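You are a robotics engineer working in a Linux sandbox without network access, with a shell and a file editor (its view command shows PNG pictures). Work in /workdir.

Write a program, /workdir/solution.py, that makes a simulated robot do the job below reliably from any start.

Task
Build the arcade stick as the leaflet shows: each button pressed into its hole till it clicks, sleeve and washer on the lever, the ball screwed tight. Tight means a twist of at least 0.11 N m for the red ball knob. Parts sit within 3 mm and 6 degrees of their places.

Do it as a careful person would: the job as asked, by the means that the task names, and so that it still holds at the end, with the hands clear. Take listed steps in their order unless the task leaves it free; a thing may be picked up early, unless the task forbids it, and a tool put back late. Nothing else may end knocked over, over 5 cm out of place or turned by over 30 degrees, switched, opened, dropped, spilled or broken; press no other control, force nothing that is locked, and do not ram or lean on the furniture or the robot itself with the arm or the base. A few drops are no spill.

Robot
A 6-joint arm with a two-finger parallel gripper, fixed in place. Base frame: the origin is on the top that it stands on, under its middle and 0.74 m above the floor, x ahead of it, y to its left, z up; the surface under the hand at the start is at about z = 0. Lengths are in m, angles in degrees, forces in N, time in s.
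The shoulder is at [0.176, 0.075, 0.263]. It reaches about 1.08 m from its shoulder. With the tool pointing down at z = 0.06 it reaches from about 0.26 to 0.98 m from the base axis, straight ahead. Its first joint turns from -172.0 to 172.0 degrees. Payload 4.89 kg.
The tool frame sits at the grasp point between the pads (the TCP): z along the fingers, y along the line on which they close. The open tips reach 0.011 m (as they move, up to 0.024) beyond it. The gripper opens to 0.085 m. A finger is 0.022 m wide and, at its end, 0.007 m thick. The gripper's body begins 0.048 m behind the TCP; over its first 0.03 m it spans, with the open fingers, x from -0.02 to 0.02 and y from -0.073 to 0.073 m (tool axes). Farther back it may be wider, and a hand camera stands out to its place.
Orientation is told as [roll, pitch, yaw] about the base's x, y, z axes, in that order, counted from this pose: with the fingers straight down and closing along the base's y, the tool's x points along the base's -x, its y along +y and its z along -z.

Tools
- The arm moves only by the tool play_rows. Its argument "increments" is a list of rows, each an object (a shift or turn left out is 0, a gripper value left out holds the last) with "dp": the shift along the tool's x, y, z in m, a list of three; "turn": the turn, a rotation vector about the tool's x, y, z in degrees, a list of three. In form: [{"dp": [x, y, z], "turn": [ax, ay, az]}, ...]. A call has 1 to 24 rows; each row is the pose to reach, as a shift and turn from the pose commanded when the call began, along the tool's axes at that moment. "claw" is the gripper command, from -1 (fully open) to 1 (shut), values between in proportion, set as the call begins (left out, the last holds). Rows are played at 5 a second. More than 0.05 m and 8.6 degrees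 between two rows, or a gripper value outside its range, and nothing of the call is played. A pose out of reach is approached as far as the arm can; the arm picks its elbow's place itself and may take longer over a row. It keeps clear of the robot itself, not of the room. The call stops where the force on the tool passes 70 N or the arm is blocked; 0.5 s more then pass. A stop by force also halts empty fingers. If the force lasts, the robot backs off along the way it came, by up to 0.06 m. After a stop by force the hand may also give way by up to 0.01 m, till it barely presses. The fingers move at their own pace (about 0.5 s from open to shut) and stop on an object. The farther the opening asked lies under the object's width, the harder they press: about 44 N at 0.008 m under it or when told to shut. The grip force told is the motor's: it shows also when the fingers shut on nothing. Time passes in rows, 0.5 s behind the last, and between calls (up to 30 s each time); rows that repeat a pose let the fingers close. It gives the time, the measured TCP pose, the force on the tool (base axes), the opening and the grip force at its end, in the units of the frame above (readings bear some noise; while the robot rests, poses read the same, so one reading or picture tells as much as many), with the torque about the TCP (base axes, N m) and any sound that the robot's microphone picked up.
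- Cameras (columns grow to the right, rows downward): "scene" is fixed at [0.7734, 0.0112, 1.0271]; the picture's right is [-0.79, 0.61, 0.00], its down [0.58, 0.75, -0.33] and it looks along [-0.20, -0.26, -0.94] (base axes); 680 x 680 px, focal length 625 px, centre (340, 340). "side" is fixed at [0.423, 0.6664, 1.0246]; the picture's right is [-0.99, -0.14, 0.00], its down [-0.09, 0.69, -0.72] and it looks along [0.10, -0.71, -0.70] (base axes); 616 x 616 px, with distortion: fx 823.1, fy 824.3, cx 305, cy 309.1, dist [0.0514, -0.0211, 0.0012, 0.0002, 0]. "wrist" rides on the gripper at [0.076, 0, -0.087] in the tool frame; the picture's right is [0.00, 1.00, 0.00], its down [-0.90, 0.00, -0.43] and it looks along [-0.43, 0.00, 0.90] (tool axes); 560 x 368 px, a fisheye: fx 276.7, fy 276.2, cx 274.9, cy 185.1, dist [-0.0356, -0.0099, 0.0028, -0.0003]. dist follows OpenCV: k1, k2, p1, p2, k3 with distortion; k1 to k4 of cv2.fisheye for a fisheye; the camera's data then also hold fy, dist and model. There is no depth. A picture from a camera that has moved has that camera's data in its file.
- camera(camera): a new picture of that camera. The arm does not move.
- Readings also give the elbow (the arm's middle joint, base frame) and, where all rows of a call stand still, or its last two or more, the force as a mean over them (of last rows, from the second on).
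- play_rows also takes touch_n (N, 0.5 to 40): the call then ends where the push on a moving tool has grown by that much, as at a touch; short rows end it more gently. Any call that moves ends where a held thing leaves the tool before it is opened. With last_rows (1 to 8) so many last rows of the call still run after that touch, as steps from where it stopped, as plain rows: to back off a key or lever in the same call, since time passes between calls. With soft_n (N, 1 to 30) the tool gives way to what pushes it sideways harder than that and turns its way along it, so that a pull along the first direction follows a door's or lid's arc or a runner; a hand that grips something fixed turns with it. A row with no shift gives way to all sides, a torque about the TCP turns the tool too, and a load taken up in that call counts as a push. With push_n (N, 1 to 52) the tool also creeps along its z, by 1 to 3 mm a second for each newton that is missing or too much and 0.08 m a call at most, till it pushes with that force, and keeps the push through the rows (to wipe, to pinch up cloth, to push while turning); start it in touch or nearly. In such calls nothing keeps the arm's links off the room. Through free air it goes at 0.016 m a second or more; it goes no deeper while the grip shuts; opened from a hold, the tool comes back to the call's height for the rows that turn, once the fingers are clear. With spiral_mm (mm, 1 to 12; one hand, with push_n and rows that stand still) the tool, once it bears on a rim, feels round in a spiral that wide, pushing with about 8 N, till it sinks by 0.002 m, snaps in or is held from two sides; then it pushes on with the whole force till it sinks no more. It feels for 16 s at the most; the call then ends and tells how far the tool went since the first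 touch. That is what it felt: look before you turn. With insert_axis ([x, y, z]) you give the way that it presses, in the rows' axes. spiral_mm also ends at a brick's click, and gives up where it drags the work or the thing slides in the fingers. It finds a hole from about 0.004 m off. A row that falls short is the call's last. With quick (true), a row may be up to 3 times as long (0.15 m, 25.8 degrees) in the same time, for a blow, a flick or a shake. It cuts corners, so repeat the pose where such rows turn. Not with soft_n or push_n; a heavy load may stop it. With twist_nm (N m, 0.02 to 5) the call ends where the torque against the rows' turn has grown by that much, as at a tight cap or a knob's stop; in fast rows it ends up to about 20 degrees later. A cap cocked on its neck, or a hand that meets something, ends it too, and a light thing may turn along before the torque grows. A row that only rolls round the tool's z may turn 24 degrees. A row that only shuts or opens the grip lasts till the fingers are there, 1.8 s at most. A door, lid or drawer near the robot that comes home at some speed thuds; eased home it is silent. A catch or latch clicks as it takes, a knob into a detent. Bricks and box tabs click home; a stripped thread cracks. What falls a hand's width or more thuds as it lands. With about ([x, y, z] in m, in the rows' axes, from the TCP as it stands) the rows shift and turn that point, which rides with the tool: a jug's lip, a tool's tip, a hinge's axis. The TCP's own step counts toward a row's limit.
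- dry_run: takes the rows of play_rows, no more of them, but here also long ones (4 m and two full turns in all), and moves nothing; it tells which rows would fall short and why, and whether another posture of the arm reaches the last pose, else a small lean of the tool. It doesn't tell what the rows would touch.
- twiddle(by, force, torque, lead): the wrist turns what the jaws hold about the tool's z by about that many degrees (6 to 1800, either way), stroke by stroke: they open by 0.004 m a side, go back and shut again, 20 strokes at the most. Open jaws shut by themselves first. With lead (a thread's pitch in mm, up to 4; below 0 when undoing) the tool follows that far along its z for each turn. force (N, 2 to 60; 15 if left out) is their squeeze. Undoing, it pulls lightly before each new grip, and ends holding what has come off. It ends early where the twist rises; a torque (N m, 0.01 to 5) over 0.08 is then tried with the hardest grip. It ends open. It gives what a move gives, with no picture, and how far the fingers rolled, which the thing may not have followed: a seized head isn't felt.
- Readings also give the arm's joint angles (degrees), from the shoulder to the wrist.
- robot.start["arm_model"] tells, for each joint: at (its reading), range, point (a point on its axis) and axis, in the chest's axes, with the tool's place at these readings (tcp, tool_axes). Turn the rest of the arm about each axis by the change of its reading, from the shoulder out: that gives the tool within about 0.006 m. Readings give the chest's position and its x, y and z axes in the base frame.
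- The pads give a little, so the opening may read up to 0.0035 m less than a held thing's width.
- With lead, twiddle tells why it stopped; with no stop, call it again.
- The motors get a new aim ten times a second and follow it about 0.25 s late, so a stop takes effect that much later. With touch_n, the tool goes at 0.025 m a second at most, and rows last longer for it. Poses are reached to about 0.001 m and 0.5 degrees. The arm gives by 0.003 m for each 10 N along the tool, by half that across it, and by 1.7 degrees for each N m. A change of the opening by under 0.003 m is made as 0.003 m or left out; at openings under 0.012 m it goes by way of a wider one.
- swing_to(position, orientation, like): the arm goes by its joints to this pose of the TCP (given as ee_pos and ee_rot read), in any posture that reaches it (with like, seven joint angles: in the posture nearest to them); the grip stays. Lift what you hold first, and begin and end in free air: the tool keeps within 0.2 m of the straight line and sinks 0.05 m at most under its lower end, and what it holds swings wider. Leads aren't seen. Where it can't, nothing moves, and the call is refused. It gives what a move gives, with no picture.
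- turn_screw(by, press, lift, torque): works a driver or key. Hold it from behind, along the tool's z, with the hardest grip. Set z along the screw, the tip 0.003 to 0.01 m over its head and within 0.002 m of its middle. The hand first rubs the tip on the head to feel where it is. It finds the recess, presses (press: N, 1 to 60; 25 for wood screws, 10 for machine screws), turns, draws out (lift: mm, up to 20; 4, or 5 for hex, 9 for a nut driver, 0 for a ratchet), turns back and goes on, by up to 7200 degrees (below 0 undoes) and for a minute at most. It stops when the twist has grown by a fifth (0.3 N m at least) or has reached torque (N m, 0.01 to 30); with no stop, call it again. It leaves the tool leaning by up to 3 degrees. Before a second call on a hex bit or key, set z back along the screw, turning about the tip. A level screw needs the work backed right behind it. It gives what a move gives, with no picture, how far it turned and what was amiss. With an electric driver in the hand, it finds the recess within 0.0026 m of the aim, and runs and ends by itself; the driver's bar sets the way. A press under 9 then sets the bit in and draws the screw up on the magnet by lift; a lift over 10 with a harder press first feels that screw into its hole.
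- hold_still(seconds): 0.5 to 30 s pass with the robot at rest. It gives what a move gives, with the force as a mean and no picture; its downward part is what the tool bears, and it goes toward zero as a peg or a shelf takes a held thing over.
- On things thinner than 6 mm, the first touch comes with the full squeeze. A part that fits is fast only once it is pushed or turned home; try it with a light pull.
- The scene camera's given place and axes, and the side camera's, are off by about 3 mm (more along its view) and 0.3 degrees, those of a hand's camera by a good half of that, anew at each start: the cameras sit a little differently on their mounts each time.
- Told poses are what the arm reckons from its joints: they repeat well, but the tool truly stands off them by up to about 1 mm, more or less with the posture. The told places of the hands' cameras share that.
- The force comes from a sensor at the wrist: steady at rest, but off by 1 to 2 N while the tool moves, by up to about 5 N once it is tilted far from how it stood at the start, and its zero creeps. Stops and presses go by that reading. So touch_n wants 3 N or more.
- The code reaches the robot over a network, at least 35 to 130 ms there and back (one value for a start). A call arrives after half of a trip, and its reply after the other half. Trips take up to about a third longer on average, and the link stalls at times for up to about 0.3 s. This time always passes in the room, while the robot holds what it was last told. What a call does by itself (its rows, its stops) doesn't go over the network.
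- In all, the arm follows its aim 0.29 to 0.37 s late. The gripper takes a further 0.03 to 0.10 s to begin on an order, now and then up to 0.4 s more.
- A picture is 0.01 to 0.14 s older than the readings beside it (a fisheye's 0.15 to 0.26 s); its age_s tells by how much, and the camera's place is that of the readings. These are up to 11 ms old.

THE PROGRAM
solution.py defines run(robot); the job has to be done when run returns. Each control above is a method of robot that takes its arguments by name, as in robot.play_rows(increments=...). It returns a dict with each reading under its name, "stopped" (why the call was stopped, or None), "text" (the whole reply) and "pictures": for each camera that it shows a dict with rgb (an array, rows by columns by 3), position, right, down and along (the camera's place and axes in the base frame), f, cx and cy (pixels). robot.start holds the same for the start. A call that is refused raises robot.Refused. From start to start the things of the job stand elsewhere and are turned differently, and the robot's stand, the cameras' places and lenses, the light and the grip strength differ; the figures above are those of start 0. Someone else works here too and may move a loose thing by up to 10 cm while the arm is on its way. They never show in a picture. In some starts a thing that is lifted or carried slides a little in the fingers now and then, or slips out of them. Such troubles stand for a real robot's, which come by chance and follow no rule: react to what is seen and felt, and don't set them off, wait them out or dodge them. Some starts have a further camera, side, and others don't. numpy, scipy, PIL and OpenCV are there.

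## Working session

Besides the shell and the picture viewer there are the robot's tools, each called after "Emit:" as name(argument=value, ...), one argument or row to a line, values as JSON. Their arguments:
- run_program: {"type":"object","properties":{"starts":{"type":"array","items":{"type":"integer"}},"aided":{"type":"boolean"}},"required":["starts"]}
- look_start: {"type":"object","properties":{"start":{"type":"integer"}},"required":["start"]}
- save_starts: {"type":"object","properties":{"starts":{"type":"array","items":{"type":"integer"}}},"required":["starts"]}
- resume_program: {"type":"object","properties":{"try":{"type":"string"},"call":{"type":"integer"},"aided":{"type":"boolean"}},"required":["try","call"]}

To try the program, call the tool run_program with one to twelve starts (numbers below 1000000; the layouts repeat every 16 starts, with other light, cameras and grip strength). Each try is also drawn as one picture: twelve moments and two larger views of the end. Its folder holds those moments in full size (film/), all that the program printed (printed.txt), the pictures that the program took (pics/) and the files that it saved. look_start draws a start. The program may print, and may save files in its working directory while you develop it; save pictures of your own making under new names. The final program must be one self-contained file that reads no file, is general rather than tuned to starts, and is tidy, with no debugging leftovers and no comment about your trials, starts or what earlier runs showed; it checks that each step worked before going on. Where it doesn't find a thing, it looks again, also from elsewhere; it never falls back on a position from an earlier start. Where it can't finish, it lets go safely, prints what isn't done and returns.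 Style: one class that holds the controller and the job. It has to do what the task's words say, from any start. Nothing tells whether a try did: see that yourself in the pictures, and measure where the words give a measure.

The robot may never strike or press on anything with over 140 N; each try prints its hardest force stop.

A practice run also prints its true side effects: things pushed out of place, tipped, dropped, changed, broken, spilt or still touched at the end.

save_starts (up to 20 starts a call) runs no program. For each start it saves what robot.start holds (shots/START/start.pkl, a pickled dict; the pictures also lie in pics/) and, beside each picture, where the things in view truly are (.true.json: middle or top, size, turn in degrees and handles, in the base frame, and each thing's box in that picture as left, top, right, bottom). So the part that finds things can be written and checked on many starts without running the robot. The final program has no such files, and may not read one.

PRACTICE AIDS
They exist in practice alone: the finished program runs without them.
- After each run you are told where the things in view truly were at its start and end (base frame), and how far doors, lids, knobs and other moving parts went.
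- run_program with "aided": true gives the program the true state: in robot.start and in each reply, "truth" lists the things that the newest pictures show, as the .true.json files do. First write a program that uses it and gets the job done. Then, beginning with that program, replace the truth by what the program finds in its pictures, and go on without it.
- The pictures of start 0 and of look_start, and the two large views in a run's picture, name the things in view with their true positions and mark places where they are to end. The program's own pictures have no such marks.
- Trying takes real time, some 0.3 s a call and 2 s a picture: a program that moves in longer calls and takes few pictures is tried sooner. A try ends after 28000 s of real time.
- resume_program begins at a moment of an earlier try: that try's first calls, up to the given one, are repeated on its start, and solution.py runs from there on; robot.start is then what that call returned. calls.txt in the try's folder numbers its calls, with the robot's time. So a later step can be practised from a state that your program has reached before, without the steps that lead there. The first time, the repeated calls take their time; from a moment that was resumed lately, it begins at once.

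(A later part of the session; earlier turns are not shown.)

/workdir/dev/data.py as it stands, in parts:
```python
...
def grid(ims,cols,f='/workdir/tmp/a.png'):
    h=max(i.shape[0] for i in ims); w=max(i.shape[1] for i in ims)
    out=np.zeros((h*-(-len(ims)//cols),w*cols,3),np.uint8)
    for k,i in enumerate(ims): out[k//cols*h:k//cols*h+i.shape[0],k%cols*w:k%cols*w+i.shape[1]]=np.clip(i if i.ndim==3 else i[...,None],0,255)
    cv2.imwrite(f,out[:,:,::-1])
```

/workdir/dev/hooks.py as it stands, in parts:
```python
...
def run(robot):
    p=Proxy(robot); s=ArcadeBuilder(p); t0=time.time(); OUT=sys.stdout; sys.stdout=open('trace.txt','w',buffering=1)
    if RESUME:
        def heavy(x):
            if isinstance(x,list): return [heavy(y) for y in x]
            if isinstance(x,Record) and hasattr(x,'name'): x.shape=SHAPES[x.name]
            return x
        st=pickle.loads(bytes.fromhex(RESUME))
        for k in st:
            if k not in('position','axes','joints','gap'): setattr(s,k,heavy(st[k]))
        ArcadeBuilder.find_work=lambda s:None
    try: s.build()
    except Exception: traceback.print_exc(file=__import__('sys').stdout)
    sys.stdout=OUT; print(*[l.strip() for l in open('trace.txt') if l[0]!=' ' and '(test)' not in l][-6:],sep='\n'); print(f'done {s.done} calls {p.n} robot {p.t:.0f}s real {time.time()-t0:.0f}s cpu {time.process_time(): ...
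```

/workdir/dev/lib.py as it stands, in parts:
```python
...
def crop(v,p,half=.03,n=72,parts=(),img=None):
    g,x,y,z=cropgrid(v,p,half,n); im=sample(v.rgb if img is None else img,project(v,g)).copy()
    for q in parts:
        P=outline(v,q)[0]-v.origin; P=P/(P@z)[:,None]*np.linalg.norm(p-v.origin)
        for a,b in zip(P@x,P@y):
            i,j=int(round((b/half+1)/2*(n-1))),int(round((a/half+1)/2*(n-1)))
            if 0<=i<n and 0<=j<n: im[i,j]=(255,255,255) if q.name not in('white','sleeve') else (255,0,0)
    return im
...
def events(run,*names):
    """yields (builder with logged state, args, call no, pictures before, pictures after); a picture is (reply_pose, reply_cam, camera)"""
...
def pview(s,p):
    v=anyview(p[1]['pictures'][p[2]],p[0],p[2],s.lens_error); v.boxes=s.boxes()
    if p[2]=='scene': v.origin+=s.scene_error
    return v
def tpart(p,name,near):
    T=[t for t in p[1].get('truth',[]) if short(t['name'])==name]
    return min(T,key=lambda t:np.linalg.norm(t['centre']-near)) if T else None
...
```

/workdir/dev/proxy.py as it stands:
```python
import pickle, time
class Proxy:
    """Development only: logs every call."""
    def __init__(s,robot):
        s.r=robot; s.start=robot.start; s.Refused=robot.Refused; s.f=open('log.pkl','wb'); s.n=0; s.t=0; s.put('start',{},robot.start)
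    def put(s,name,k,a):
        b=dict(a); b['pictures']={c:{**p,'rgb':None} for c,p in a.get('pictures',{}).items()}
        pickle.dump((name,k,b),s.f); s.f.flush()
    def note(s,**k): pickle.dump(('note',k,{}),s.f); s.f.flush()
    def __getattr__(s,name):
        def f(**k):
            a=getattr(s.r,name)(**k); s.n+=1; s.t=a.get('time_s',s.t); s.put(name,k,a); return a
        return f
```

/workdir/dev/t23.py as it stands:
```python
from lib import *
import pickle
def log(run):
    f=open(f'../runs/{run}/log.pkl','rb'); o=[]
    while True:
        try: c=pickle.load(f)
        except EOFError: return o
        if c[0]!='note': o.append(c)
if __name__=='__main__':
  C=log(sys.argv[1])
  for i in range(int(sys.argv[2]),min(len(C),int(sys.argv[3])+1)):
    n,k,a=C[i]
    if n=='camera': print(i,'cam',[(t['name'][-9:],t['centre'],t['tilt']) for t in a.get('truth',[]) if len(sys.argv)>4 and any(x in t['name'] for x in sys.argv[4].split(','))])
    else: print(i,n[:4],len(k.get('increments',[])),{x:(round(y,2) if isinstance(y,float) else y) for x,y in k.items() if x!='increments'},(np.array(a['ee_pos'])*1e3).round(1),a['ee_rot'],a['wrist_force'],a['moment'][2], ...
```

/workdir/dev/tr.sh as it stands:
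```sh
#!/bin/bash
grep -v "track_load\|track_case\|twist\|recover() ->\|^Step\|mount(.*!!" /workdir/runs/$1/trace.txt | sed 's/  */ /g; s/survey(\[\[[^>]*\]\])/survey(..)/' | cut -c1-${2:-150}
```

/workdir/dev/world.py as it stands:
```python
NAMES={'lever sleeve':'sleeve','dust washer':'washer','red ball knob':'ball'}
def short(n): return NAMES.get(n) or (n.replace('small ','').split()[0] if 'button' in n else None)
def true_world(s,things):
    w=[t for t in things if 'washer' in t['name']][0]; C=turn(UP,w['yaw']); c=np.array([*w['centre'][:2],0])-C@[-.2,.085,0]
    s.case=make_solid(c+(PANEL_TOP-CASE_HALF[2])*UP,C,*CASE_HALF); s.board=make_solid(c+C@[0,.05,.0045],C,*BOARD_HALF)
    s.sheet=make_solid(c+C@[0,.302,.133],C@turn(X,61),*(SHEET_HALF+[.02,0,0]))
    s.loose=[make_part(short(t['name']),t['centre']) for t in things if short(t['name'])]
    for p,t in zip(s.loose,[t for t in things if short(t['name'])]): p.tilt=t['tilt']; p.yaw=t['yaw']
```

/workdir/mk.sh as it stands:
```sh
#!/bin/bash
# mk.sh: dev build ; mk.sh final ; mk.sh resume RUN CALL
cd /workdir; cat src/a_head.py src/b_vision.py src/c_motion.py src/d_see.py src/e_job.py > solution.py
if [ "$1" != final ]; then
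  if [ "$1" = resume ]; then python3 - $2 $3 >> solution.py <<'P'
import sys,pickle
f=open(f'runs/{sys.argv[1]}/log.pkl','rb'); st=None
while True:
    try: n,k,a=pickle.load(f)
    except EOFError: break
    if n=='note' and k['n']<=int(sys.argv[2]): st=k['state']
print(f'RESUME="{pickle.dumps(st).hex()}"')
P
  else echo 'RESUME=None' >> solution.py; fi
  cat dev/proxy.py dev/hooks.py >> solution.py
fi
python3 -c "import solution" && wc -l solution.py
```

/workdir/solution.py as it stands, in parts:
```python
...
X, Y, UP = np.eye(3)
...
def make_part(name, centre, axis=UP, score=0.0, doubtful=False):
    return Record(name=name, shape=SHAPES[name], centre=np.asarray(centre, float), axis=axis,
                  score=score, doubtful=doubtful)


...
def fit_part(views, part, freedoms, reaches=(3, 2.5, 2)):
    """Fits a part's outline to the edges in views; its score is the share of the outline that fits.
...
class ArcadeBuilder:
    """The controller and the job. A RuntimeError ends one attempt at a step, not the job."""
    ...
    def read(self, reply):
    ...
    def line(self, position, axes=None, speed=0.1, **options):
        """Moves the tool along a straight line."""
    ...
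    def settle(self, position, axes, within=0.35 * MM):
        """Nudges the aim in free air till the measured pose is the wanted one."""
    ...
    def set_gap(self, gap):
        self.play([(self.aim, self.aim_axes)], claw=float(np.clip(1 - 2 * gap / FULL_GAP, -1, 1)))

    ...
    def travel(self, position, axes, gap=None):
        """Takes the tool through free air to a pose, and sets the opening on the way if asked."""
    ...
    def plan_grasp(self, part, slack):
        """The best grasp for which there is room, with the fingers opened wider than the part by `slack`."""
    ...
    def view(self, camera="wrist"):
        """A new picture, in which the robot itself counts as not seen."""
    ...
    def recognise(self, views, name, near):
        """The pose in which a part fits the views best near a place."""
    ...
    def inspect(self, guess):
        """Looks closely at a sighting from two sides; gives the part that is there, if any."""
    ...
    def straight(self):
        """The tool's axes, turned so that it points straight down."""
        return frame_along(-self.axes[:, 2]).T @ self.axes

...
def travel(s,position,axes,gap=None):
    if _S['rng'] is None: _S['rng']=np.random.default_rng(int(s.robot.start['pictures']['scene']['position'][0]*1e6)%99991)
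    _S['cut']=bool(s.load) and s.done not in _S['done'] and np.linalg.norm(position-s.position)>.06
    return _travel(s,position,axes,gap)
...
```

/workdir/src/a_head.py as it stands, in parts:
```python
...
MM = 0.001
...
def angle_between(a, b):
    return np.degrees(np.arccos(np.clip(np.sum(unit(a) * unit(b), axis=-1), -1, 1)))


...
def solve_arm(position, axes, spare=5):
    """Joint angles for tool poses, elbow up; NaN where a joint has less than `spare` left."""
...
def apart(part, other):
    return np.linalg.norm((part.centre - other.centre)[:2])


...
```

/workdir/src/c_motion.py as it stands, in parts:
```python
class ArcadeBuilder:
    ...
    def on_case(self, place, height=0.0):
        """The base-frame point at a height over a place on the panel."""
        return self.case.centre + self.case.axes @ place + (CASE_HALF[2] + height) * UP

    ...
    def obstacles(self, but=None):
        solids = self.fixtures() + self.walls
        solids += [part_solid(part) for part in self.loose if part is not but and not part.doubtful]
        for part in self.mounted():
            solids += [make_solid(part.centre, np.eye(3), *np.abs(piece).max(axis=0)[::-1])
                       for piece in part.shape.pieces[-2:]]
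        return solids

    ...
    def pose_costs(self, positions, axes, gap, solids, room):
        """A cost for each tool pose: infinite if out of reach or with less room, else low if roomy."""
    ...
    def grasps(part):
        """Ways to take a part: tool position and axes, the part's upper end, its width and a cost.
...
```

```bash
cd /workdir/dev; for r in 62 52 53; do echo "== $r"; ./tr.sh 015_start$r 140 | grep -v "in place" | tac | sed '/DROP/q' | tac | head -15; done; for r in 57 59; do grep DROP ../runs/015_start$r/trace.txt | tail -1; done
```

```text
== 62
 DROP green [ 85. 15. 117.]
 #351-354 insert([0.112 0.018 0. ]) !! (test)
 #356-360 survey(..) -> None [<white [ 608.5 -211.9 80. ] t0 s0.47>,<red [ 276.2 -344.7 16. ] t0 s0.86>,<red [ 256.5 -136.4 16. ] t0 s0.84>,
 #360-364 sight_in_place(green) -> [None,None] 
 #364-369 inspect(<green [ 474.2 -190.4 80. ] t0 s0.85>) -> <green [ 466.1 -190.7 79.4] t179 s0.85> 
 #369-378 pick(<green [ 466.1 -190.7 79.4] t179 s0.85>) -> True load [ 2. 0.1 15.2] 126 gap 0.0332
 #378-386 set_down() -> None 
 #386-391 inspect(<green [508.1 -0.7 14.7] t83 s2.00>) -> <green [507.6 -3.2 16.1] t85 s0.75> 
 #391-399 pick(<green [507.6 -3.2 16.1] t85 s0.75>) -> True load [-7.5 0.1 20. ] 63 gap 0.0332
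 #399-406 set_down() -> None 
 #406-411 inspect(<green [493.2 -0.3 16.1] t83 s2.00>) -> <green [492.5 1.9 15.9] t83 s0.78> 
 #411-419 pick(<green [492.5 1.9 15.9] t83 s0.78>) -> True load [-7.5 -0. 19.5] 63 gap 0.0332
 #419-426 set_down() -> None 
 #426-431 inspect(<green [493.4 -0.6 16.3] t83 s2.00>) -> <green [492.7 -0.5 16. ] t82 s0.80> 
 #431-439 pick(<green [492.7 -0.5 16. ] t82 s0.80>) -> True load [-7.1 0.1 19.6] 63 gap 0.0332
== 52
 DROP green [-170. -223. 88.]
 #410-413 set_down() !! (test)
 #415-419 survey(..) -> None [<white [656.3 -44. 16. ] t0 s0.23>,<orange [ 222.4 -509.7 80. ] t0 s0.73>,<blue [ 320.7 -577.4 80. ] t0 s0.57>
 #419-424 sight_in_place(green) -> [None,None] 
 #424-425 survey([]) -> None [<white [656.3 -44. 16. ] t0 s0.23>,<orange [ 222.4 -509.7 80. ] t0 s0.73>,<blue [ 320.7 -577.4 80. ] t0 s0.57>
 #425-429 inspect(<green [ 429.7 -876.6 16. ] t0 s0.91>) -> <green [ 429.2 -879.1 16.6] t83 s0.80> 
 #429-439 pick(<green [ 429.2 -879.1 16.6] t83 s0.80>) -> True load [ 8.2 -0. 23.1] -84 gap 0.0332
 #439-446 set_down() -> None 
 #446-451 inspect(<green [ 499.5 -596. 16.9] t83 s2.00>) -> <green [ 502.6 -597. 15.2] t83 s0.78> 
 #451-461 pick(<green [ 502.6 -597. 15.2] t83 s0.78>) -> True load [ 1.6 -0.2 23. ] -35 gap 0.0332
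 #461-469 set_down() -> None 
 #469-474 inspect(<green [ 499.1 -580.9 16.5] t0 s2.00>) -> <green [ 499.8 -581.8 16. ] t0 s0.80> 
 #474-482 pick(<green [ 499.8 -581.8 16. ] t0 s0.80>) -> True load [-0.3 -0.1 24.6] 0 gap 0.0332
 #482-482 insert([ 0.027 -0.017 0. ]) !! there is no room for the hand
 #484-491 set_down() -> None 
== 53
 DROP white [ 99. 111. 115.]
 #34-37 insert([0.05 0.07 0. ]) !! (test)
 #39-43 survey(..) -> None [<red [ 313.1 -183.2 25. ] t0 s0.93>,<red [ 278.9 -251.2 25. ] t0 s0.90>,<red [ 715.8 -403.4 25. ] t0 s0.81>,<blu
 #43-47 sight_in_place(white) -> [None,None] 
 #47-52 inspect(<white [ 504.7 -313.4 25. ] t0 s0.81>) -> <white [ 503.1 -315.1 25. ] t0 s0.72> 
 #52-52 pick(<white [ 503.1 -315.1 25. ] t0 s0.72>) !! it cannot be grasped there
 #54-58 sight_in_place(white) -> [None,None] 
 #58-63 inspect(<white [ 503.1 -315.1 25. ] t0 s0.72>) -> <white [ 503.4 -315. 25. ] t0 s0.81> 
 #63-63 pick(<white [ 503.4 -315. 25. ] t0 s0.81>) !! it cannot be grasped there
 #65-69 sight_in_place(white) -> [None,None] 
 #69-74 inspect(<white [ 503.4 -315. 25. ] t0 s0.81>) -> <white [ 503.1 -315.1 25. ] t0 s0.72> 
 #74-74 pick(<white [ 503.1 -315.1 25. ] t0 s0.72>) !! it cannot be grasped there
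 #76-80 sight_in_place(white) -> [None,None] 
 #80-86 inspect(<white [ 503.1 -315.1 25. ] t0 s0.72>) -> <white [ 503.1 -315.1 25. ] t0 s0.74> 
 #86-86 pick(<white [ 503.1 -315.1 25. ] t0 s0.74>) !! it cannot be grasped there
  DROP yellow [  31. -103.  219.]
  DROP yellow [-180. -160.   73.]
```

```bash
cd /workdir/dev && for r in 58 48; do echo "== $r"; ./tr.sh 015_start$r 125 | tac | sed '/DROP/q' | tac | grep -v survey | head -16; done; python3 - <<'E'
from lib import *
s,a,n,B,A=[e for e in events('015_start62','pick') if e[2]==411][0]
p=min(s.loose,key=lambda q:apart(a[0],q)); print(p.axis)
P,A_,T,W,C=map(np.array,zip(*s.grasps(p))); S=s.obstacles(but=p)
for i in np.argsort(C)[:400]:
    c=[s.pose_costs(P[i][None]-b*MM*A_[i][:,2],A_[i][None],W[i]+.011,S,.0007)[0] for b in (0,0,4,8,16,36)]
    if np.isfinite(c[0]) and C[i]+sum(c)/3<205 or np.isfinite(c[0]) and C[i]<125: print(round(angle_between(T[i],-A_[i][:,2])),round(C[i]),np.round(c),solve_arm(P[i],A_[i]).round())
ims=[]
for run,name in (('015_start58','blue'),('015_start48','washer')):
    ev=list(events(run,'sight_in_place'))
    for s,a,n,B,A in (ev[-6],ev[-1]):
        ims+=[crop(pview(s,x),s.on_case(a[1],.015),.045,240,[]) for x in A[:2]]; print(n,tpart(A[0],name,s.on_case(a[1])))
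grid(ims,4)
E
```

```text
== 58
 DROP blue [ 41. 17. 127.]
 #683-686 insert([ 0.107 -0.023 0. ]) !! (test)
 in place 0.2917744499922629 0.9577657 [-0.0024 -0.0008 0.007 ]
 #692-697 sight_in_place(blue) -> [None,None] 
 #697-701 inspect(<blue [ 493.1 -176.6 80. ] t0 s0.90>) -> None 
 #702-706 inspect(<blue [ 495.6 -176.6 80. ] t0 s0.92>) -> <blue [ 492.6 -181.2 80. ] t82 s0.46> 
 #706-713 pick(<blue [ 492.6 -181.2 80. ] t82 s0.46>) !! the fingers did not get it
 #715-720 sight_in_place(blue,[ 0.107 -0.023 0. ]) !! the case is not in sight
 #722-727 sight_in_place(blue,[ 0.107 -0.023 0. ]) !! the case is not in sight
 in place 0.3691702823000135 0.8167496 [-0.0009 0.0014 0.0111]
 #729-734 sight_in_place(blue) -> [None,None] 
 #734-739 inspect(<blue [ 492.6 -181.2 80. ] t82 s0.46>) -> <blue [ 491. -181.5 80. ] t79 s0.44> 
 #739-745 pick(<blue [ 491. -181.5 80. ] t79 s0.44>) !! the fingers did not get it
 #747-752 sight_in_place(blue,[ 0.107 -0.023 0. ]) !! the case is not in sight
 #754-759 sight_in_place(blue,[ 0.107 -0.023 0. ]) !! the case is not in sight
Not done: blue, sleeve, washer, ball.
== 48
 DROP washer [-174. 61. 123.]
 #691-694 insert([-0.088 -0.005 0. ]) !! (test)
 in place 0.16636430262591312 0.13140881 [ 0.0001 -0.0001 0.0119]
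 #700-704 sight_in_place(washer) -> [None,None] 
 #704-709 inspect(<washer [ 643.3 -455.3 10.2] t0 s0.24>) -> <washer [ 643.7 -453.5 10.2] t0 s0.84> 
 #709-718 pick(<washer [ 643.7 -453.5 10.2] t0 s0.84>) !! the fingers did not get it
 in place 0.2012371839704487 0.070368 [0.0006 0.0003 0.0129]
 #720-724 sight_in_place(washer) -> [None,None] 
 #724-729 inspect(<washer [ 643.7 -453.5 10.2] t0 s0.84>) -> <washer [ 642. -457.4 10.2] t0 s0.64> 
 #729-737 pick(<washer [ 642. -457.4 10.2] t0 s0.64>) !! the fingers did not get it
 in place 0.19661897577190876 0.04850341 [0.0005 0.0005 0.0121]
 #739-743 sight_in_place(washer) -> [None,None] 
 #743-748 inspect(<washer [ 642. -457.4 10.2] t0 s0.64>) -> <washer [ 639.5 -459.2 10.2] t0 s0.68> 
 #748-758 pick(<washer [ 639.5 -459.2 10.2] t0 s0.68>) -> True load [ 1.2 0. 21.9] 0 gap 0.0378
 #758-765 insert([-0.088 -0.005 0. ]) !! it has slipped out of the fingers
 in place 0.2132163618731456 0.60205936 [0.0008 0.0006 0.0149]
[-0.95423592  0.26977091  0.12906383]
63 166 [6. 6. 4. 3. 3. 3.] [-18.  33. 148. 201.  90.  -2.]
63 167 [5. 5. 4. 3. 3. 3.] [-18.  33. 148. 200.  90.  -2.]
70 172 [5. 5. 4. 3. 3. 3.] [-18.  29. 145. 186.  90.  -2.]
70 174 [5. 5. 3. 3. 3. 3.] [-18.  28. 144. 185.  90.  -2.]
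63 175 [4. 4. 3. 3. 3. 3.] [-18.  32. 148. 200.  90.  -2.]
77 178 [4. 4. 3. 3. 3. 3.] [-17.  26. 140. 172.  91.  -2.]
77 180 [4. 4. 3. 3. 3. 3.] [-17.  26. 140. 172.  91.  -2.]
63 181 [22. 22.  9.  5.  3.  3.] [-29.  34. 151. 202.  73.  -6.]
70 182 [4. 4. 3. 3. 3. 3.] [-18.  28. 144. 185.  90.  -2.]
63 184 [5. 5. 4. 3. 3. 3.] [-18.  33. 149. 201.  90.  -2.]
84 185 [4. 4. 3. 3. 3. 3.] [-17.  25. 135. 159.  91.  -2.]
63 185 [4. 4. 3. 3. 3. 3.] [-18.  32. 148. 199.  90.  -2.]
63 186 [5. 5. 4. 3. 3. 3.] [-18.  33. 150. 202.  90.  -2.]
63 186 [3. 3. 3. 3. 3. 3.] [-18.  32. 147. 199.  90.  -2.]
84 186 [4. 4. 3. 3. 3. 3.] [-17.  25. 136. 160.  91.  -2.]
63 188 [4. 4. 3. 3. 3. 3.] [-18.  32. 149. 200.  90.  -2.]
77 188 [3. 3. 3. 3. 3. 3.] [-17.  26. 140. 171.  91.  -2.]
63 189 [13. 13.  6.  4.  3.  3.] [-29.  33. 151. 201.  73.  -6.]
70 190 [4. 4. 3. 3. 3. 3.] [-18.  28. 145. 186.  90.  -2.]
70 192 [3. 3. 3. 3. 3. 3.] [-18.  27. 144. 184.  90.  -2.]
70 192 [4. 4. 3. 3. 3. 3.] [-18.  28. 146. 186.  90.  -2.]
70 192 [3. 3. 3. 3. 3. 3.] [-18.  27. 144. 184.  90.  -2.]
91 193 [4. 4. 3. 3. 2. 2.] [-17.  26. 130. 148.  91.  -1.]
70 194 [3. 3. 3. 3. 3. 3.] [-18.  27. 145. 185.  90.  -2.]
91 194 [4. 4. 3. 3. 2. 2.] [-17.  26. 131. 148.  91.  -1.]
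84 194 [3. 3. 3. 3. 3. 3.] [-17.  25. 136. 159.  91.  -2.]
77 196 [3. 3. 3. 3. 3. 3.] [-17.  25. 141. 172.  91.  -2.]
77 198 [3. 3. 3. 3. 3. 3.] [-17.  25. 139. 170.  91.  -2.]
77 198 [3. 3. 3. 3. 3. 3.] [-17.  25. 142. 172.  91.  -2.]
77 199 [3. 3. 3. 3. 3. 3.] [-17.  25. 139. 170.  91.  -2.]
692 {'name': 'blue arcade button', 'centre': [0.49, -0.179, 0.074], 'size': [0.034, 0.034, 0.032], 'yaw': -19.0, 'tilt': 131, 'foot_top_z': [0.047, 0.101]}
754 {'name': 'blue arcade button', 'centre': [0.49, -0.179, 0.073], 'size': [0.034, 0.034, 0.032], 'yaw': -29.0, 'tilt': 127, 'foot_top_z': [0.048, 0.099]}
700 {'name': 'dust washer', 'centre': [0.643, -0.453, 0.01], 'size': [0.038, 0.038, 0.002], 'yaw': 135.0, 'tilt': 0, 'foot_top_z': [0.009, 0.012]}
873 {'name': 'dust washer', 'centre': [0.628, -0.347, 0.085], 'size': [0.038, 0.038, 0.002], 'yaw': 137.0, 'tilt': 46, 'foot_top_z': [0.069, 0.1]}
```

View /workdir/tmp/a.png

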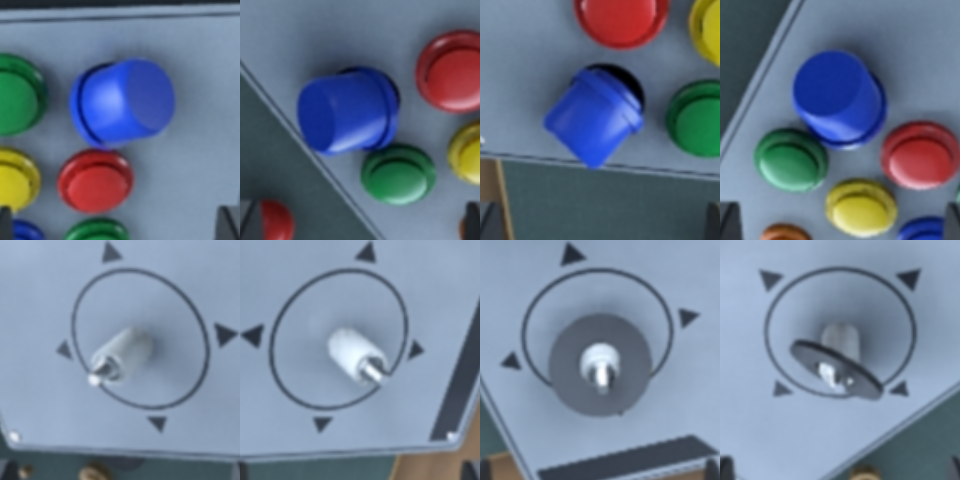

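```bash
cd /workdir/dev
python3 t23.py 015_start48 712 717 | cut -c1-150; python3 t23.py 015_start48 733 736| cut -c1-150;  python3 t23.py 015_start48 753 765 washer | cut -c1-150; grep -h "pick(<washer" ../runs/01[345]_*/trace.txt | grep -v "1[78]\.[0-9 ]*\] t" | cut -c1-120
```

```text
712 cam []
713 play 2 {} [ 644.1 -453.3   55.2] [-0.3, -0.1, -44.8] [-0.2, 0.1, 1.2] 0.01 0.0488  
714 play 6 {'touch_n': 6} [ 644.2 -453.3   32.8] [-0.3, -0.1, -44.8] [0.2, 0.4, 1.3] 0.0 0.0488  
715 play 1 {'claw': 0.01} [ 644.2 -453.3   32.8] [-0.3, -0.1, -44.8] [0.1, 0.3, 1.2] 0.0 0.0417  
716 play 8 {'touch_n': 3} [ 644.1 -453.5   31.6] [-0.3, 0.0, -44.8] [-0.4, 0.1, 1.3] 0.0 0.0417  stopped in row 7: the force on the tool changed by as
717 play 1 {'claw': 0.25} [ 644.6 -454.    35. ] [-0.6, -0.2, -44.9] [0.5, 0.5, 2.2] 0.01 0.0316  stopped in row 1: the held thing left the tool; the 
733 play 6 {'touch_n': 6} [ 642.  -456.6   33.5] [-0.2, -0.1, -45.2] [0.0, 0.2, 1.2] -0.02 0.0488  
734 play 1 {'claw': 0.01} [ 641.9 -456.7   33.5] [-0.2, -0.2, -45.2] [0.0, 0.3, 0.9] 0.0 0.0417  
735 play 8 {'touch_n': 3} [ 641.9 -456.8   31.6] [-0.2, -0.1, -45.2] [0.0, 0.2, 2.1] 0.0 0.0417  stopped in row 8: the force on the tool changed by as
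736 play 1 {'claw': 0.25} [ 641.9 -457.2   35.1] [-0.4, -0.2, -45.3] [0.3, 0.1, 1.9] 0.01 0.032  stopped in row 1: the held thing left the tool; the c
753 play 6 {'touch_n': 6} [ 639.  -458.7   33.3] [0.2, 0.1, -45.2] [0.2, 0.3, 0.8] 0.0 0.0488  
754 play 1 {'claw': 0.01} [ 639.  -458.7   33.2] [0.2, 0.1, -45.2] [0.2, 0.2, 0.8] 0.0 0.0421  
755 play 8 {'touch_n': 3} [ 638.9 -458.7   31.8] [0.1, 0.1, -45.3] [-0.5, 1.0, 3.4] -0.01 0.0421  
756 play 1 {'claw': 0.25} [ 638.9 -458.8   32.3] [-0.2, 0.1, -44.8] [-0.9, 1.4, 5.7] -0.01 0.0378  
757 play 6 {} [ 639.1 -458.5   71.8] [-0.1, 0.1, -44.8] [0.0, 0.5, -0.1] 0.01 0.0378  
758 cam [('st washer', [0.638, -0.458, 0.05], 1)]
759 play 9 {} [ 629.9 -346.6  140.2] [-0.1, 0.1, -44.8] [0.0, -0.3, 0.8] 0.01 0.0378  
760 cam [('st washer', [0.629, -0.346, 0.118], 1)]
761 play 6 {'touch_n': 8} [ 629.8 -346.6  115.4] [-0.1, 0.1, -44.8] [0.4, -0.4, 1.1] 0.02 0.0378  
762 play 6 {'touch_n': 4} [ 629.8 -346.4  113.4] [-0.1, 0.1, -44.8] [-0.1, -0.3, 1.2] 0.03 0.0308  stopped in row 2: the held thing left the tool; the
763 play 2 {} [ 629.8 -346.3  124.2] [-0.1, 0.1, -44.8] [0.0, 0.0, -0.1] 0.01 0.0308  
764 play 2 {} [ 629.7 -347.1  139.8] [-0.1, 0.1, -44.8] [0.2, 0.1, 0.0] -0.02 0.0308  
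765 cam [('st washer', [0.628, -0.347, 0.085], 46)]
  #191-200 pick(<washer [ 703.3 -126.5   65.2] t0 s0.77>) -> True load [ 0.1  0.2 21.8] 0 gap 0.038
  #209-222 pick(<washer [ 709.8 -224.9   65.2] t0 s0.82>) -> True load [ 1.   0.1 22.1] -0 gap 0.038
  #239-248 pick(<washer [ 734.2 -251.2   65.2] t0 s0.69>) -> True load [-0.4  0.  21.7] 0 gap 0.0369
  #709-718 pick(<washer [ 643.7 -453.5   10.2] t0 s0.84>) !! the fingers did not get it
  #729-737 pick(<washer [ 642.  -457.4   10.2] t0 s0.64>) !! the fingers did not get it
  #748-758 pick(<washer [ 639.5 -459.2   10.2] t0 s0.68>) -> True load [ 1.2  0.  21.9] 0 gap 0.0378
```

```bash
cd /workdir && cat > dev/scen_washer.py <<'E'

def build(s):
    s.load=None; s.set_gap(.049); R=s.straight(); s.line(s.aim+.02*UP,R)
    for rep in range(3):
      for under,touch,pre in ((6,3,4),(2,3,4),(1.3,3,2.5),(2,8,4),(3.5,8,4),(6,12,4)):
        p=make_part('washer',[*s.position[:2],.0102]); v=s.view(); p=s.recognise([v],'washer',p.centre) if 0 else fit_part([v],p,np.eye(6)[:2]*3*MM,(9,6,4,3,2))
        pos=np.r_[p.centre[:2],.0335]; s.line(pos+.01*UP,R); s.settle(pos+.01*UP,R); s.line(s.aim-.01*UP,speed=.02,touch_n=6)
        s.set_gap(.038+pre*MM); s.line(s.aim-.008*UP,speed=.002,touch_n=touch); z0,f0=s.position[2],s.force[2]
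        s.set_gap(.038-under*MM); o=f'under {under} touch {touch} fit {p.score:.2f} z {z0*1e3:.1f} f {f0} -> z {s.position[2]*1e3:.1f} f {s.force[2]} gap {s.gap}'
        s.line(s.position+.006*UP,speed=.02); G=[]
        for k in range(6):
            r=s.read(s.robot.hold_still(seconds=5)); G.append(r['grasp_force'])
            if r['grasp_force']<3: break
        print(o,G); s.aim=s.position
        s.set_gap(.049); s.line(np.r_[s.aim[:2],.06],R)
ArcadeBuilder.build=build
E
./mk.sh resume 015_start48 715; cat dev/scen_washer.py >> solution.py
```

```text
1515 solution.py
```

Emit:
resume_program(
  try="015_start48",
  call=715,
)

```text
start 48: the program ran to its end; ended at 1645 s after 233 calls; force stops 1, the hardest at 75 N; side effects: none; picture: runs/016_start48/film.png
truly, at the start (base frame, m): lever sleeve middle [0.596, -0.5, 0.021], turned 177.0 degrees; dust washer middle [0.644, -0.488, 0.018], turned 135.0 degrees; red arcade button middle [0.598, 0.048, 0.016], turned 161.0 degrees; blue arcade button middle [0.733, -0.56, 0.025], turned 149.0 degrees; yellow arcade button middle [0.706, -0.423, 0.025], turned -86.0 degrees; green arcade button middle [0.364, -0.102, 0.025], turned -45.0 degrees; yellow arcade button middle [0.405, -0.317, 0.025], turned 125.0 degrees; green arcade button middle [0.795, -0.403, 0.025], turned 23.0 degrees; red arcade button middle [0.499, -0.429, 0.025], turned -12.0 degrees; blue arcade button middle [0.349, 0.009, 0.016], turned -133.0 degrees; small white arcade button middle [0.315, -0.326, 0.025], turned -142.0 degrees; small orange arcade button middle [0.632, -0.626, 0.025], turned -110.0 degrees; red ball knob middle [0.244, -0.218, 0.025], turned 24.0 degrees
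truly, at the end (base frame, m): lever sleeve middle [0.632, -0.339, 0.076], turned -155.0 degrees; dust washer middle [0.653, -0.455, 0.01], turned 135.0 degrees; red arcade button middle [0.535, -0.218, 0.058], turned -11.0 degrees; blue arcade button middle [0.512, -0.185, 0.058], turned -147.0 degrees; yellow arcade button middle [0.6, -0.267, 0.058], turned -101.0 degrees; green arcade button middle [0.478, -0.21, 0.058], turned 91.0 degrees; yellow arcade button middle [0.502, -0.243, 0.058], turned 166.0 degrees; green arcade button middle [0.562, -0.247, 0.058], turned -21.0 degrees; red arcade button middle [0.567, -0.291, 0.058], turned -36.0 degrees; blue arcade button middle [0.529, -0.272, 0.058], turned 64.0 degrees; small white arcade button middle [0.483, -0.29, 0.058], turned -128.0 degrees; small orange arcade button middle [0.456, -0.261, 0.058], turned 116.0 degrees; red ball knob middle [0.261, -0.231, 0.025], turned 28.0 degrees; arcade work board middle [0.549, -0.318, 0.011], turned 138.0 degrees; arcade stick case middle [0.568, -0.279, 0.053], turned 133.0 degrees; arcade stick leaflet middle [0.329, -0.519, 0.133], turned 135.0 degrees
under 6 touch 3 fit 0.07 z 39.8 f 1.4 -> z 40.5 f 2.86 gap 0.0324 [0.0]
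under 2 touch 3 fit 0.08 z 39.5 f 1.6 -> z 40.2 f 2.57 gap 0.0363 [0.0]
under 1.3 touch 3 fit 0.07 z 39.8 f 1.4 -> z 40.2 f 1.76 gap 0.0371 [0.1]
under 2 touch 8 fit 0.07 z 39.4 f 1.6 -> z 40.2 f 2.76 gap 0.0363 [0.0]
under 3.5 touch 8 fit 0.06 z 39.8 f 2.3 -> z 40.5 f 3.9 gap 0.0347 [0.1]
under 6 touch 12 fit 0.07 z 39.3 f 2.6 -> z 40.3 f 4.62 gap 0.0324 [0.0]
done 11 calls 233 robot 1645s real 374s cpu 3s
```

```bash
cd /workdir && cat $(ls -td runs/*/ | head -1)trace.txt
```

```text
under 6 touch 3 fit 0.18 z 34.0 f 1.4 -> z 35.2 f 3.12 gap 0.032 [0.0]
under 2 touch 3 fit 0.07 z 34.3 f 2.8 -> z 34.8 f 2.26 gap 0.0359 [0.0]
under 1.3 touch 3 fit 0.09 z 34.1 f 1.9 -> z 34.5 f 2.19 gap 0.0371 [0.1]
under 2 touch 8 fit 0.06 z 33.6 f 3.1 -> z 34.5 f 4.29 gap 0.0363 [0.1]
under 3.5 touch 8 fit 0.07 z 33.9 f 2.2 -> z 34.9 f 3.28 gap 0.0351 [0.2]
under 6 touch 12 fit 0.05 z 34.1 f 4.3 -> z 35.0 f 5.85 gap 0.0328 [0.4]
under 6 touch 3 fit 0.05 z 33.7 f 1.7 -> z 34.8 f 3.84 gap 0.0331 [0.0]
under 2 touch 3 fit 0.05 z 33.8 f 2.2 -> z 34.5 f 3.8 gap 0.0367 [0.0]
under 1.3 touch 3 fit 0.07 z 39.7 f 1.5 -> z 40.1 f 2.01 gap 0.0371 [0.1]
under 2 touch 8 fit 0.07 z 33.9 f 2.5 -> z 34.7 f 3.42 gap 0.0359 [0.1]
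under 3.5 touch 8 fit 0.07 z 39.3 f 1.6 -> z 40.6 f 2.7 gap 0.0351 [0.0]
under 6 touch 12 fit 0.07 z 39.4 f 2.8 -> z 40.4 f 5.22 gap 0.0324 [0.0]
under 6 touch 3 fit 0.07 z 39.8 f 1.4 -> z 40.5 f 2.86 gap 0.0324 [0.0]
under 2 touch 3 fit 0.08 z 39.5 f 1.6 -> z 40.2 f 2.57 gap 0.0363 [0.0]
under 1.3 touch 3 fit 0.07 z 39.8 f 1.4 -> z 40.2 f 1.76 gap 0.0371 [0.1]
under 2 touch 8 fit 0.07 z 39.4 f 1.6 -> z 40.2 f 2.76 gap 0.0363 [0.0]
under 3.5 touch 8 fit 0.06 z 39.8 f 2.3 -> z 40.5 f 3.9 gap 0.0347 [0.1]
under 6 touch 12 fit 0.07 z 39.3 f 2.6 -> z 40.3 f 4.62 gap 0.0324 [0.0]
```

```bash
cd /workdir && cat > dev/scen_washer.py <<'E'

def build(s):
    s.load=None; s.set_gap(.049); s.line(s.aim+.04*UP); p=make_part('washer',[*s.position[:2],.0102])
    for rep in range(2):
      for under,touch,pre in ((2,3,4),(1.3,3,2.5),(2,8,4),(3.5,8,4),(6,12,4),(6,3,4)):
        p=s.inspect(p)
        if not p: return
        g=s.plan_grasp(p,.011); s.travel(g.position+.03*UP,g.axes,g.gap); s.settle(g.position+.022*UP,g.axes,.0006); s.line(s.aim-.022*UP,speed=.02,touch_n=6)
        if s.position[2]>g.position[2]+.003: return
        s.set_gap(.038+pre*MM); s.line(s.aim-.006*UP,speed=.002,touch_n=touch); z0,f0=s.position[2],s.force[2]
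        s.set_gap(.038-under*MM); o=f'under {under} touch {touch} fit {p.score:.2f} z {z0*1e3:.1f} f {f0} -> z {s.position[2]*1e3:.1f} f {s.force[2]} gap {s.gap}'
        s.line(s.position+.006*UP,speed=.02); G=[]
        for k in range(6):
            r=s.read(s.robot.hold_still(seconds=5)); G.append(round(r['grasp_force']))
            if r['grasp_force']<3: break
        print(o,G); s.aim=s.position
        s.set_gap(.049); s.line(np.r_[s.aim[:2],.07])
ArcadeBuilder.build=build
E
./mk.sh resume 015_start48 715; cat dev/scen_washer.py >> solution.py
```

```text
1515 solution.py
```

Emit:
resume_program(
  try="015_start48",
  call=715,
)

```text
start 48: the program ran to its end; ended at 1294 s after 3 calls; force stops 0; side effects: none; picture: runs/017_start48/film.png
truly, at the start (base frame, m): lever sleeve middle [0.596, -0.5, 0.021], turned 177.0 degrees; dust washer middle [0.644, -0.488, 0.018], turned 135.0 degrees; red arcade button middle [0.598, 0.048, 0.016], turned 161.0 degrees; blue arcade button middle [0.733, -0.56, 0.025], turned 149.0 degrees; yellow arcade button middle [0.706, -0.423, 0.025], turned -86.0 degrees; green arcade button middle [0.364, -0.102, 0.025], turned -45.0 degrees; yellow arcade button middle [0.405, -0.317, 0.025], turned 125.0 degrees; green arcade button middle [0.795, -0.403, 0.025], turned 23.0 degrees; red arcade button middle [0.499, -0.429, 0.025], turned -12.0 degrees; blue arcade button middle [0.349, 0.009, 0.016], turned -133.0 degrees; small white arcade button middle [0.315, -0.326, 0.025], turned -142.0 degrees; small orange arcade button middle [0.632, -0.626, 0.025], turned -110.0 degrees; red ball knob middle [0.244, -0.218, 0.025], turned 24.0 degrees
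truly, at the end (base frame, m): lever sleeve middle [0.629, -0.345, 0.076], turned -154.0 degrees; dust washer middle [0.643, -0.453, 0.01], turned 135.0 degrees; red arcade button middle [0.528, -0.227, 0.058], turned -9.0 degrees; blue arcade button middle [0.504, -0.195, 0.058], turned -145.0 degrees; yellow arcade button middle [0.594, -0.274, 0.058], turned -99.0 degrees; green arcade button middle [0.471, -0.22, 0.058], turned 93.0 degrees; yellow arcade button middle [0.495, -0.253, 0.058], turned 168.0 degrees; green arcade button middle [0.556, -0.256, 0.058], turned -19.0 degrees; red arcade button middle [0.562, -0.3, 0.058], turned -35.0 degrees; blue arcade button middle [0.523, -0.281, 0.058], turned 66.0 degrees; small white arcade button middle [0.478, -0.301, 0.058], turned -126.0 degrees; small orange arcade button middle [0.45, -0.273, 0.058], turned 118.0 degrees; red ball knob middle [0.245, -0.219, 0.025], turned 24.0 degrees; arcade stick case middle [0.563, -0.287, 0.053], turned 135.0 degrees; arcade work board middle [0.527, -0.322, 0.011], turned 135.0 degrees; arcade stick leaflet middle [0.329, -0.519, 0.133], turned 135.0 degrees
Traceback (most recent call last):
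RuntimeError: the arm fell short
done 11 calls 3 robot 1294s real 3s cpu 1s
```

```bash
cd /workdir && grep -v inspect $(ls -td runs/*/ | head -1)trace.txt;  grep inspect $(ls -td runs/*/ | head -1)trace.txt | tail -2
```

```text
Traceback (most recent call last):
  File "solution.py", line 1513, in run
    try: s.build()
         ~~~~~~~^^
  File "solution.py", line 1521, in build
  File "solution.py", line 1487, in g
    try: r=f(s,*a,**k)
           ~^^^^^^^^^^
  File "solution.py", line 870, in face
    self.travel(positions[best], axes[best], gap)
    ~~~~~~~~~~~^^^^^^^^^^^^^^^^^^^^^^^^^^^^^^^^^^
  File "solution.py", line 843, in travel
    raise RuntimeError(stopped or "the arm fell short")
RuntimeError: the arm fell short
    p=s.inspect(p)
  File "solution.py", line 1107, in inspect
```

```bash
cd /workdir && sed -i "s/if k not in('position','axes','joints','gap')/if k not in('position','axes','joints','gap','aim','aim_axes')/" dev/hooks.py && ./mk.sh resume 015_start48 715; cat dev/scen_washer.py >> solution.py
```

```text
1515 solution.py
```

Emit:
resume_program(
  try="015_start48",
  call=715,
)

```text
start 48: the program ran to its end; ended at 1791 s after 212 calls; force stops 0; side effects: none; picture: runs/018_start48/film.png
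truly, at the start (base frame, m): lever sleeve middle [0.596, -0.5, 0.021], turned 177.0 degrees; dust washer middle [0.644, -0.488, 0.018], turned 135.0 degrees; red arcade button middle [0.598, 0.048, 0.016], turned 161.0 degrees; blue arcade button middle [0.733, -0.56, 0.025], turned 149.0 degrees; yellow arcade button middle [0.706, -0.423, 0.025], turned -86.0 degrees; green arcade button middle [0.364, -0.102, 0.025], turned -45.0 degrees; yellow arcade button middle [0.405, -0.317, 0.025], turned 125.0 degrees; green arcade button middle [0.795, -0.403, 0.025], turned 23.0 degrees; red arcade button middle [0.499, -0.429, 0.025], turned -12.0 degrees; blue arcade button middle [0.349, 0.009, 0.016], turned -133.0 degrees; small white arcade button middle [0.315, -0.326, 0.025], turned -142.0 degrees; small orange arcade button middle [0.632, -0.626, 0.025], turned -110.0 degrees; red ball knob middle [0.244, -0.218, 0.025], turned 24.0 degrees
truly, at the end (base frame, m): lever sleeve middle [0.629, -0.345, 0.076], turned -154.0 degrees; dust washer middle [0.637, -0.457, 0.01], turned 129.0 degrees; red arcade button middle [0.528, -0.228, 0.058], turned -9.0 degrees; blue arcade button middle [0.504, -0.195, 0.058], turned -145.0 degrees; yellow arcade button middle [0.594, -0.274, 0.058], turned -99.0 degrees; green arcade button middle [0.471, -0.22, 0.058], turned 93.0 degrees; yellow arcade button middle [0.495, -0.253, 0.058], turned 168.0 degrees; green arcade button middle [0.556, -0.256, 0.058], turned -19.0 degrees; red arcade button middle [0.562, -0.3, 0.058], turned -35.0 degrees; blue arcade button middle [0.524, -0.281, 0.058], turned 66.0 degrees; small white arcade button middle [0.478, -0.301, 0.058], turned -126.0 degrees; small orange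 arcade button middle [0.45, -0.273, 0.058], turned 118.0 degrees; red ball knob middle [0.245, -0.219, 0.025], turned 24.0 degrees; arcade stick case middle [0.563, -0.287, 0.053], turned 135.0 degrees; arcade work board middle [0.528, -0.322, 0.011], turned 135.0 degrees; arcade stick leaflet middle [0.329, -0.519, 0.133], turned 135.0 degrees
under 2 touch 3 fit 0.84 z 31.6 f 1.3 -> z 32.5 f 2.88 gap 0.0378 [0]
under 1.3 touch 3 fit 0.80 z 31.7 f 1.3 -> z 32.1 f 1.81 gap 0.0378 [7, 6, 6, 7, 6, 7]
under 2 touch 8 fit 0.81 z 31.5 f 1.9 -> z 32.4 f 3.18 gap 0.0378 [0]
under 3.5 touch 8 fit 0.84 z 31.5 f 1.9 -> z 34.8 f 5.11 gap 0.0339 [0]
under 6 touch 12 fit 0.86 z 31.6 f 10.4 -> z 32.4 f 11.56 gap 0.0378 [24, 0]
under 6 touch 3 fit 0.76 z 31.7 f 1.8 -> z 35.0 f 5.12 gap 0.0328 [0]
done 11 calls 212 robot 1791s real 412s cpu 43s
```

```bash
cd /workdir && grep -v inspect $(ls -td runs/*/ | head -1)trace.txt | head -6;  grep inspect $(ls -td runs/*/ | head -1)trace.txt | tail -1
```

```text
under 2 touch 3 fit 0.84 z 31.6 f 1.4 -> z 34.4 f 3.33 gap 0.0343 [0]
under 1.3 touch 3 fit 0.85 z 31.7 f 1.5 -> z 32.1 f 1.8 gap 0.0378 [4, 4, 4, 4, 4, 3]
under 2 touch 8 fit 0.84 z 31.5 f 2.2 -> z 32.3 f 3.64 gap 0.0378 [0]
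under 3.5 touch 8 fit 0.89 z 31.6 f 2.2 -> z 32.5 f 3.15 gap 0.0378 [0]
under 6 touch 12 fit 0.87 z 31.5 f 10.3 -> z 32.5 f 11.78 gap 0.0378 [24, 0]
under 6 touch 3 fit 0.82 z 31.6 f 1.5 -> z 32.3 f 2.93 gap 0.0378 [0]
  #196-201 inspect(<washer [ 644.8 -450.7   10.2] t0 s0.86>) -> <washer [ 639.3 -454.7   10.2] t0 s0.76> 
```

```bash
cd /workdir/dev; python3 - <<'E'
from t23 import *
C=log('018_start48')
print([(round(42.5*(1-k['claw']),1),a['finger_gap'],a['grasp_force']) for n,k,a in C if n=='play_rows' and 0.1<k.get('claw',0)<.3])
import collections
for run in ('014_start34','014_start39','014_start43','014_start47'):
    F=np.array([(a['grasp_force'],a['finger_gap']) for n,k,a in log(run) if 'grasp_force' in a]); F=F[F[:,1]>.005,0]
    print(np.histogram(F,[0,.5,1,1.5,2,5,15,25,35,60])[0])
E
```

```text
[(36.0, 0.0343, 9.0), (36.7, 0.0378, 4.6), (36.0, 0.0378, 19.0), (34.5, 0.0378, 19.5), (32.0, 0.0378, 24.1), (32.0, 0.0378, 20.6), (36.0, 0.0378, 19.7), (36.7, 0.0378, 5.7), (36.0, 0.0378, 19.4), (34.5, 0.0339, 3.6), (32.0, 0.0378, 24.4), (32.0, 0.0328, 0.0)]
[243   0   0   0   0   0 123  56   0]
[231   0   0   0   0   0 120  49   3]
[241   0   0   0   0   0 195   0   3]
[248   0   0   0   0   0   1 162   6]
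```

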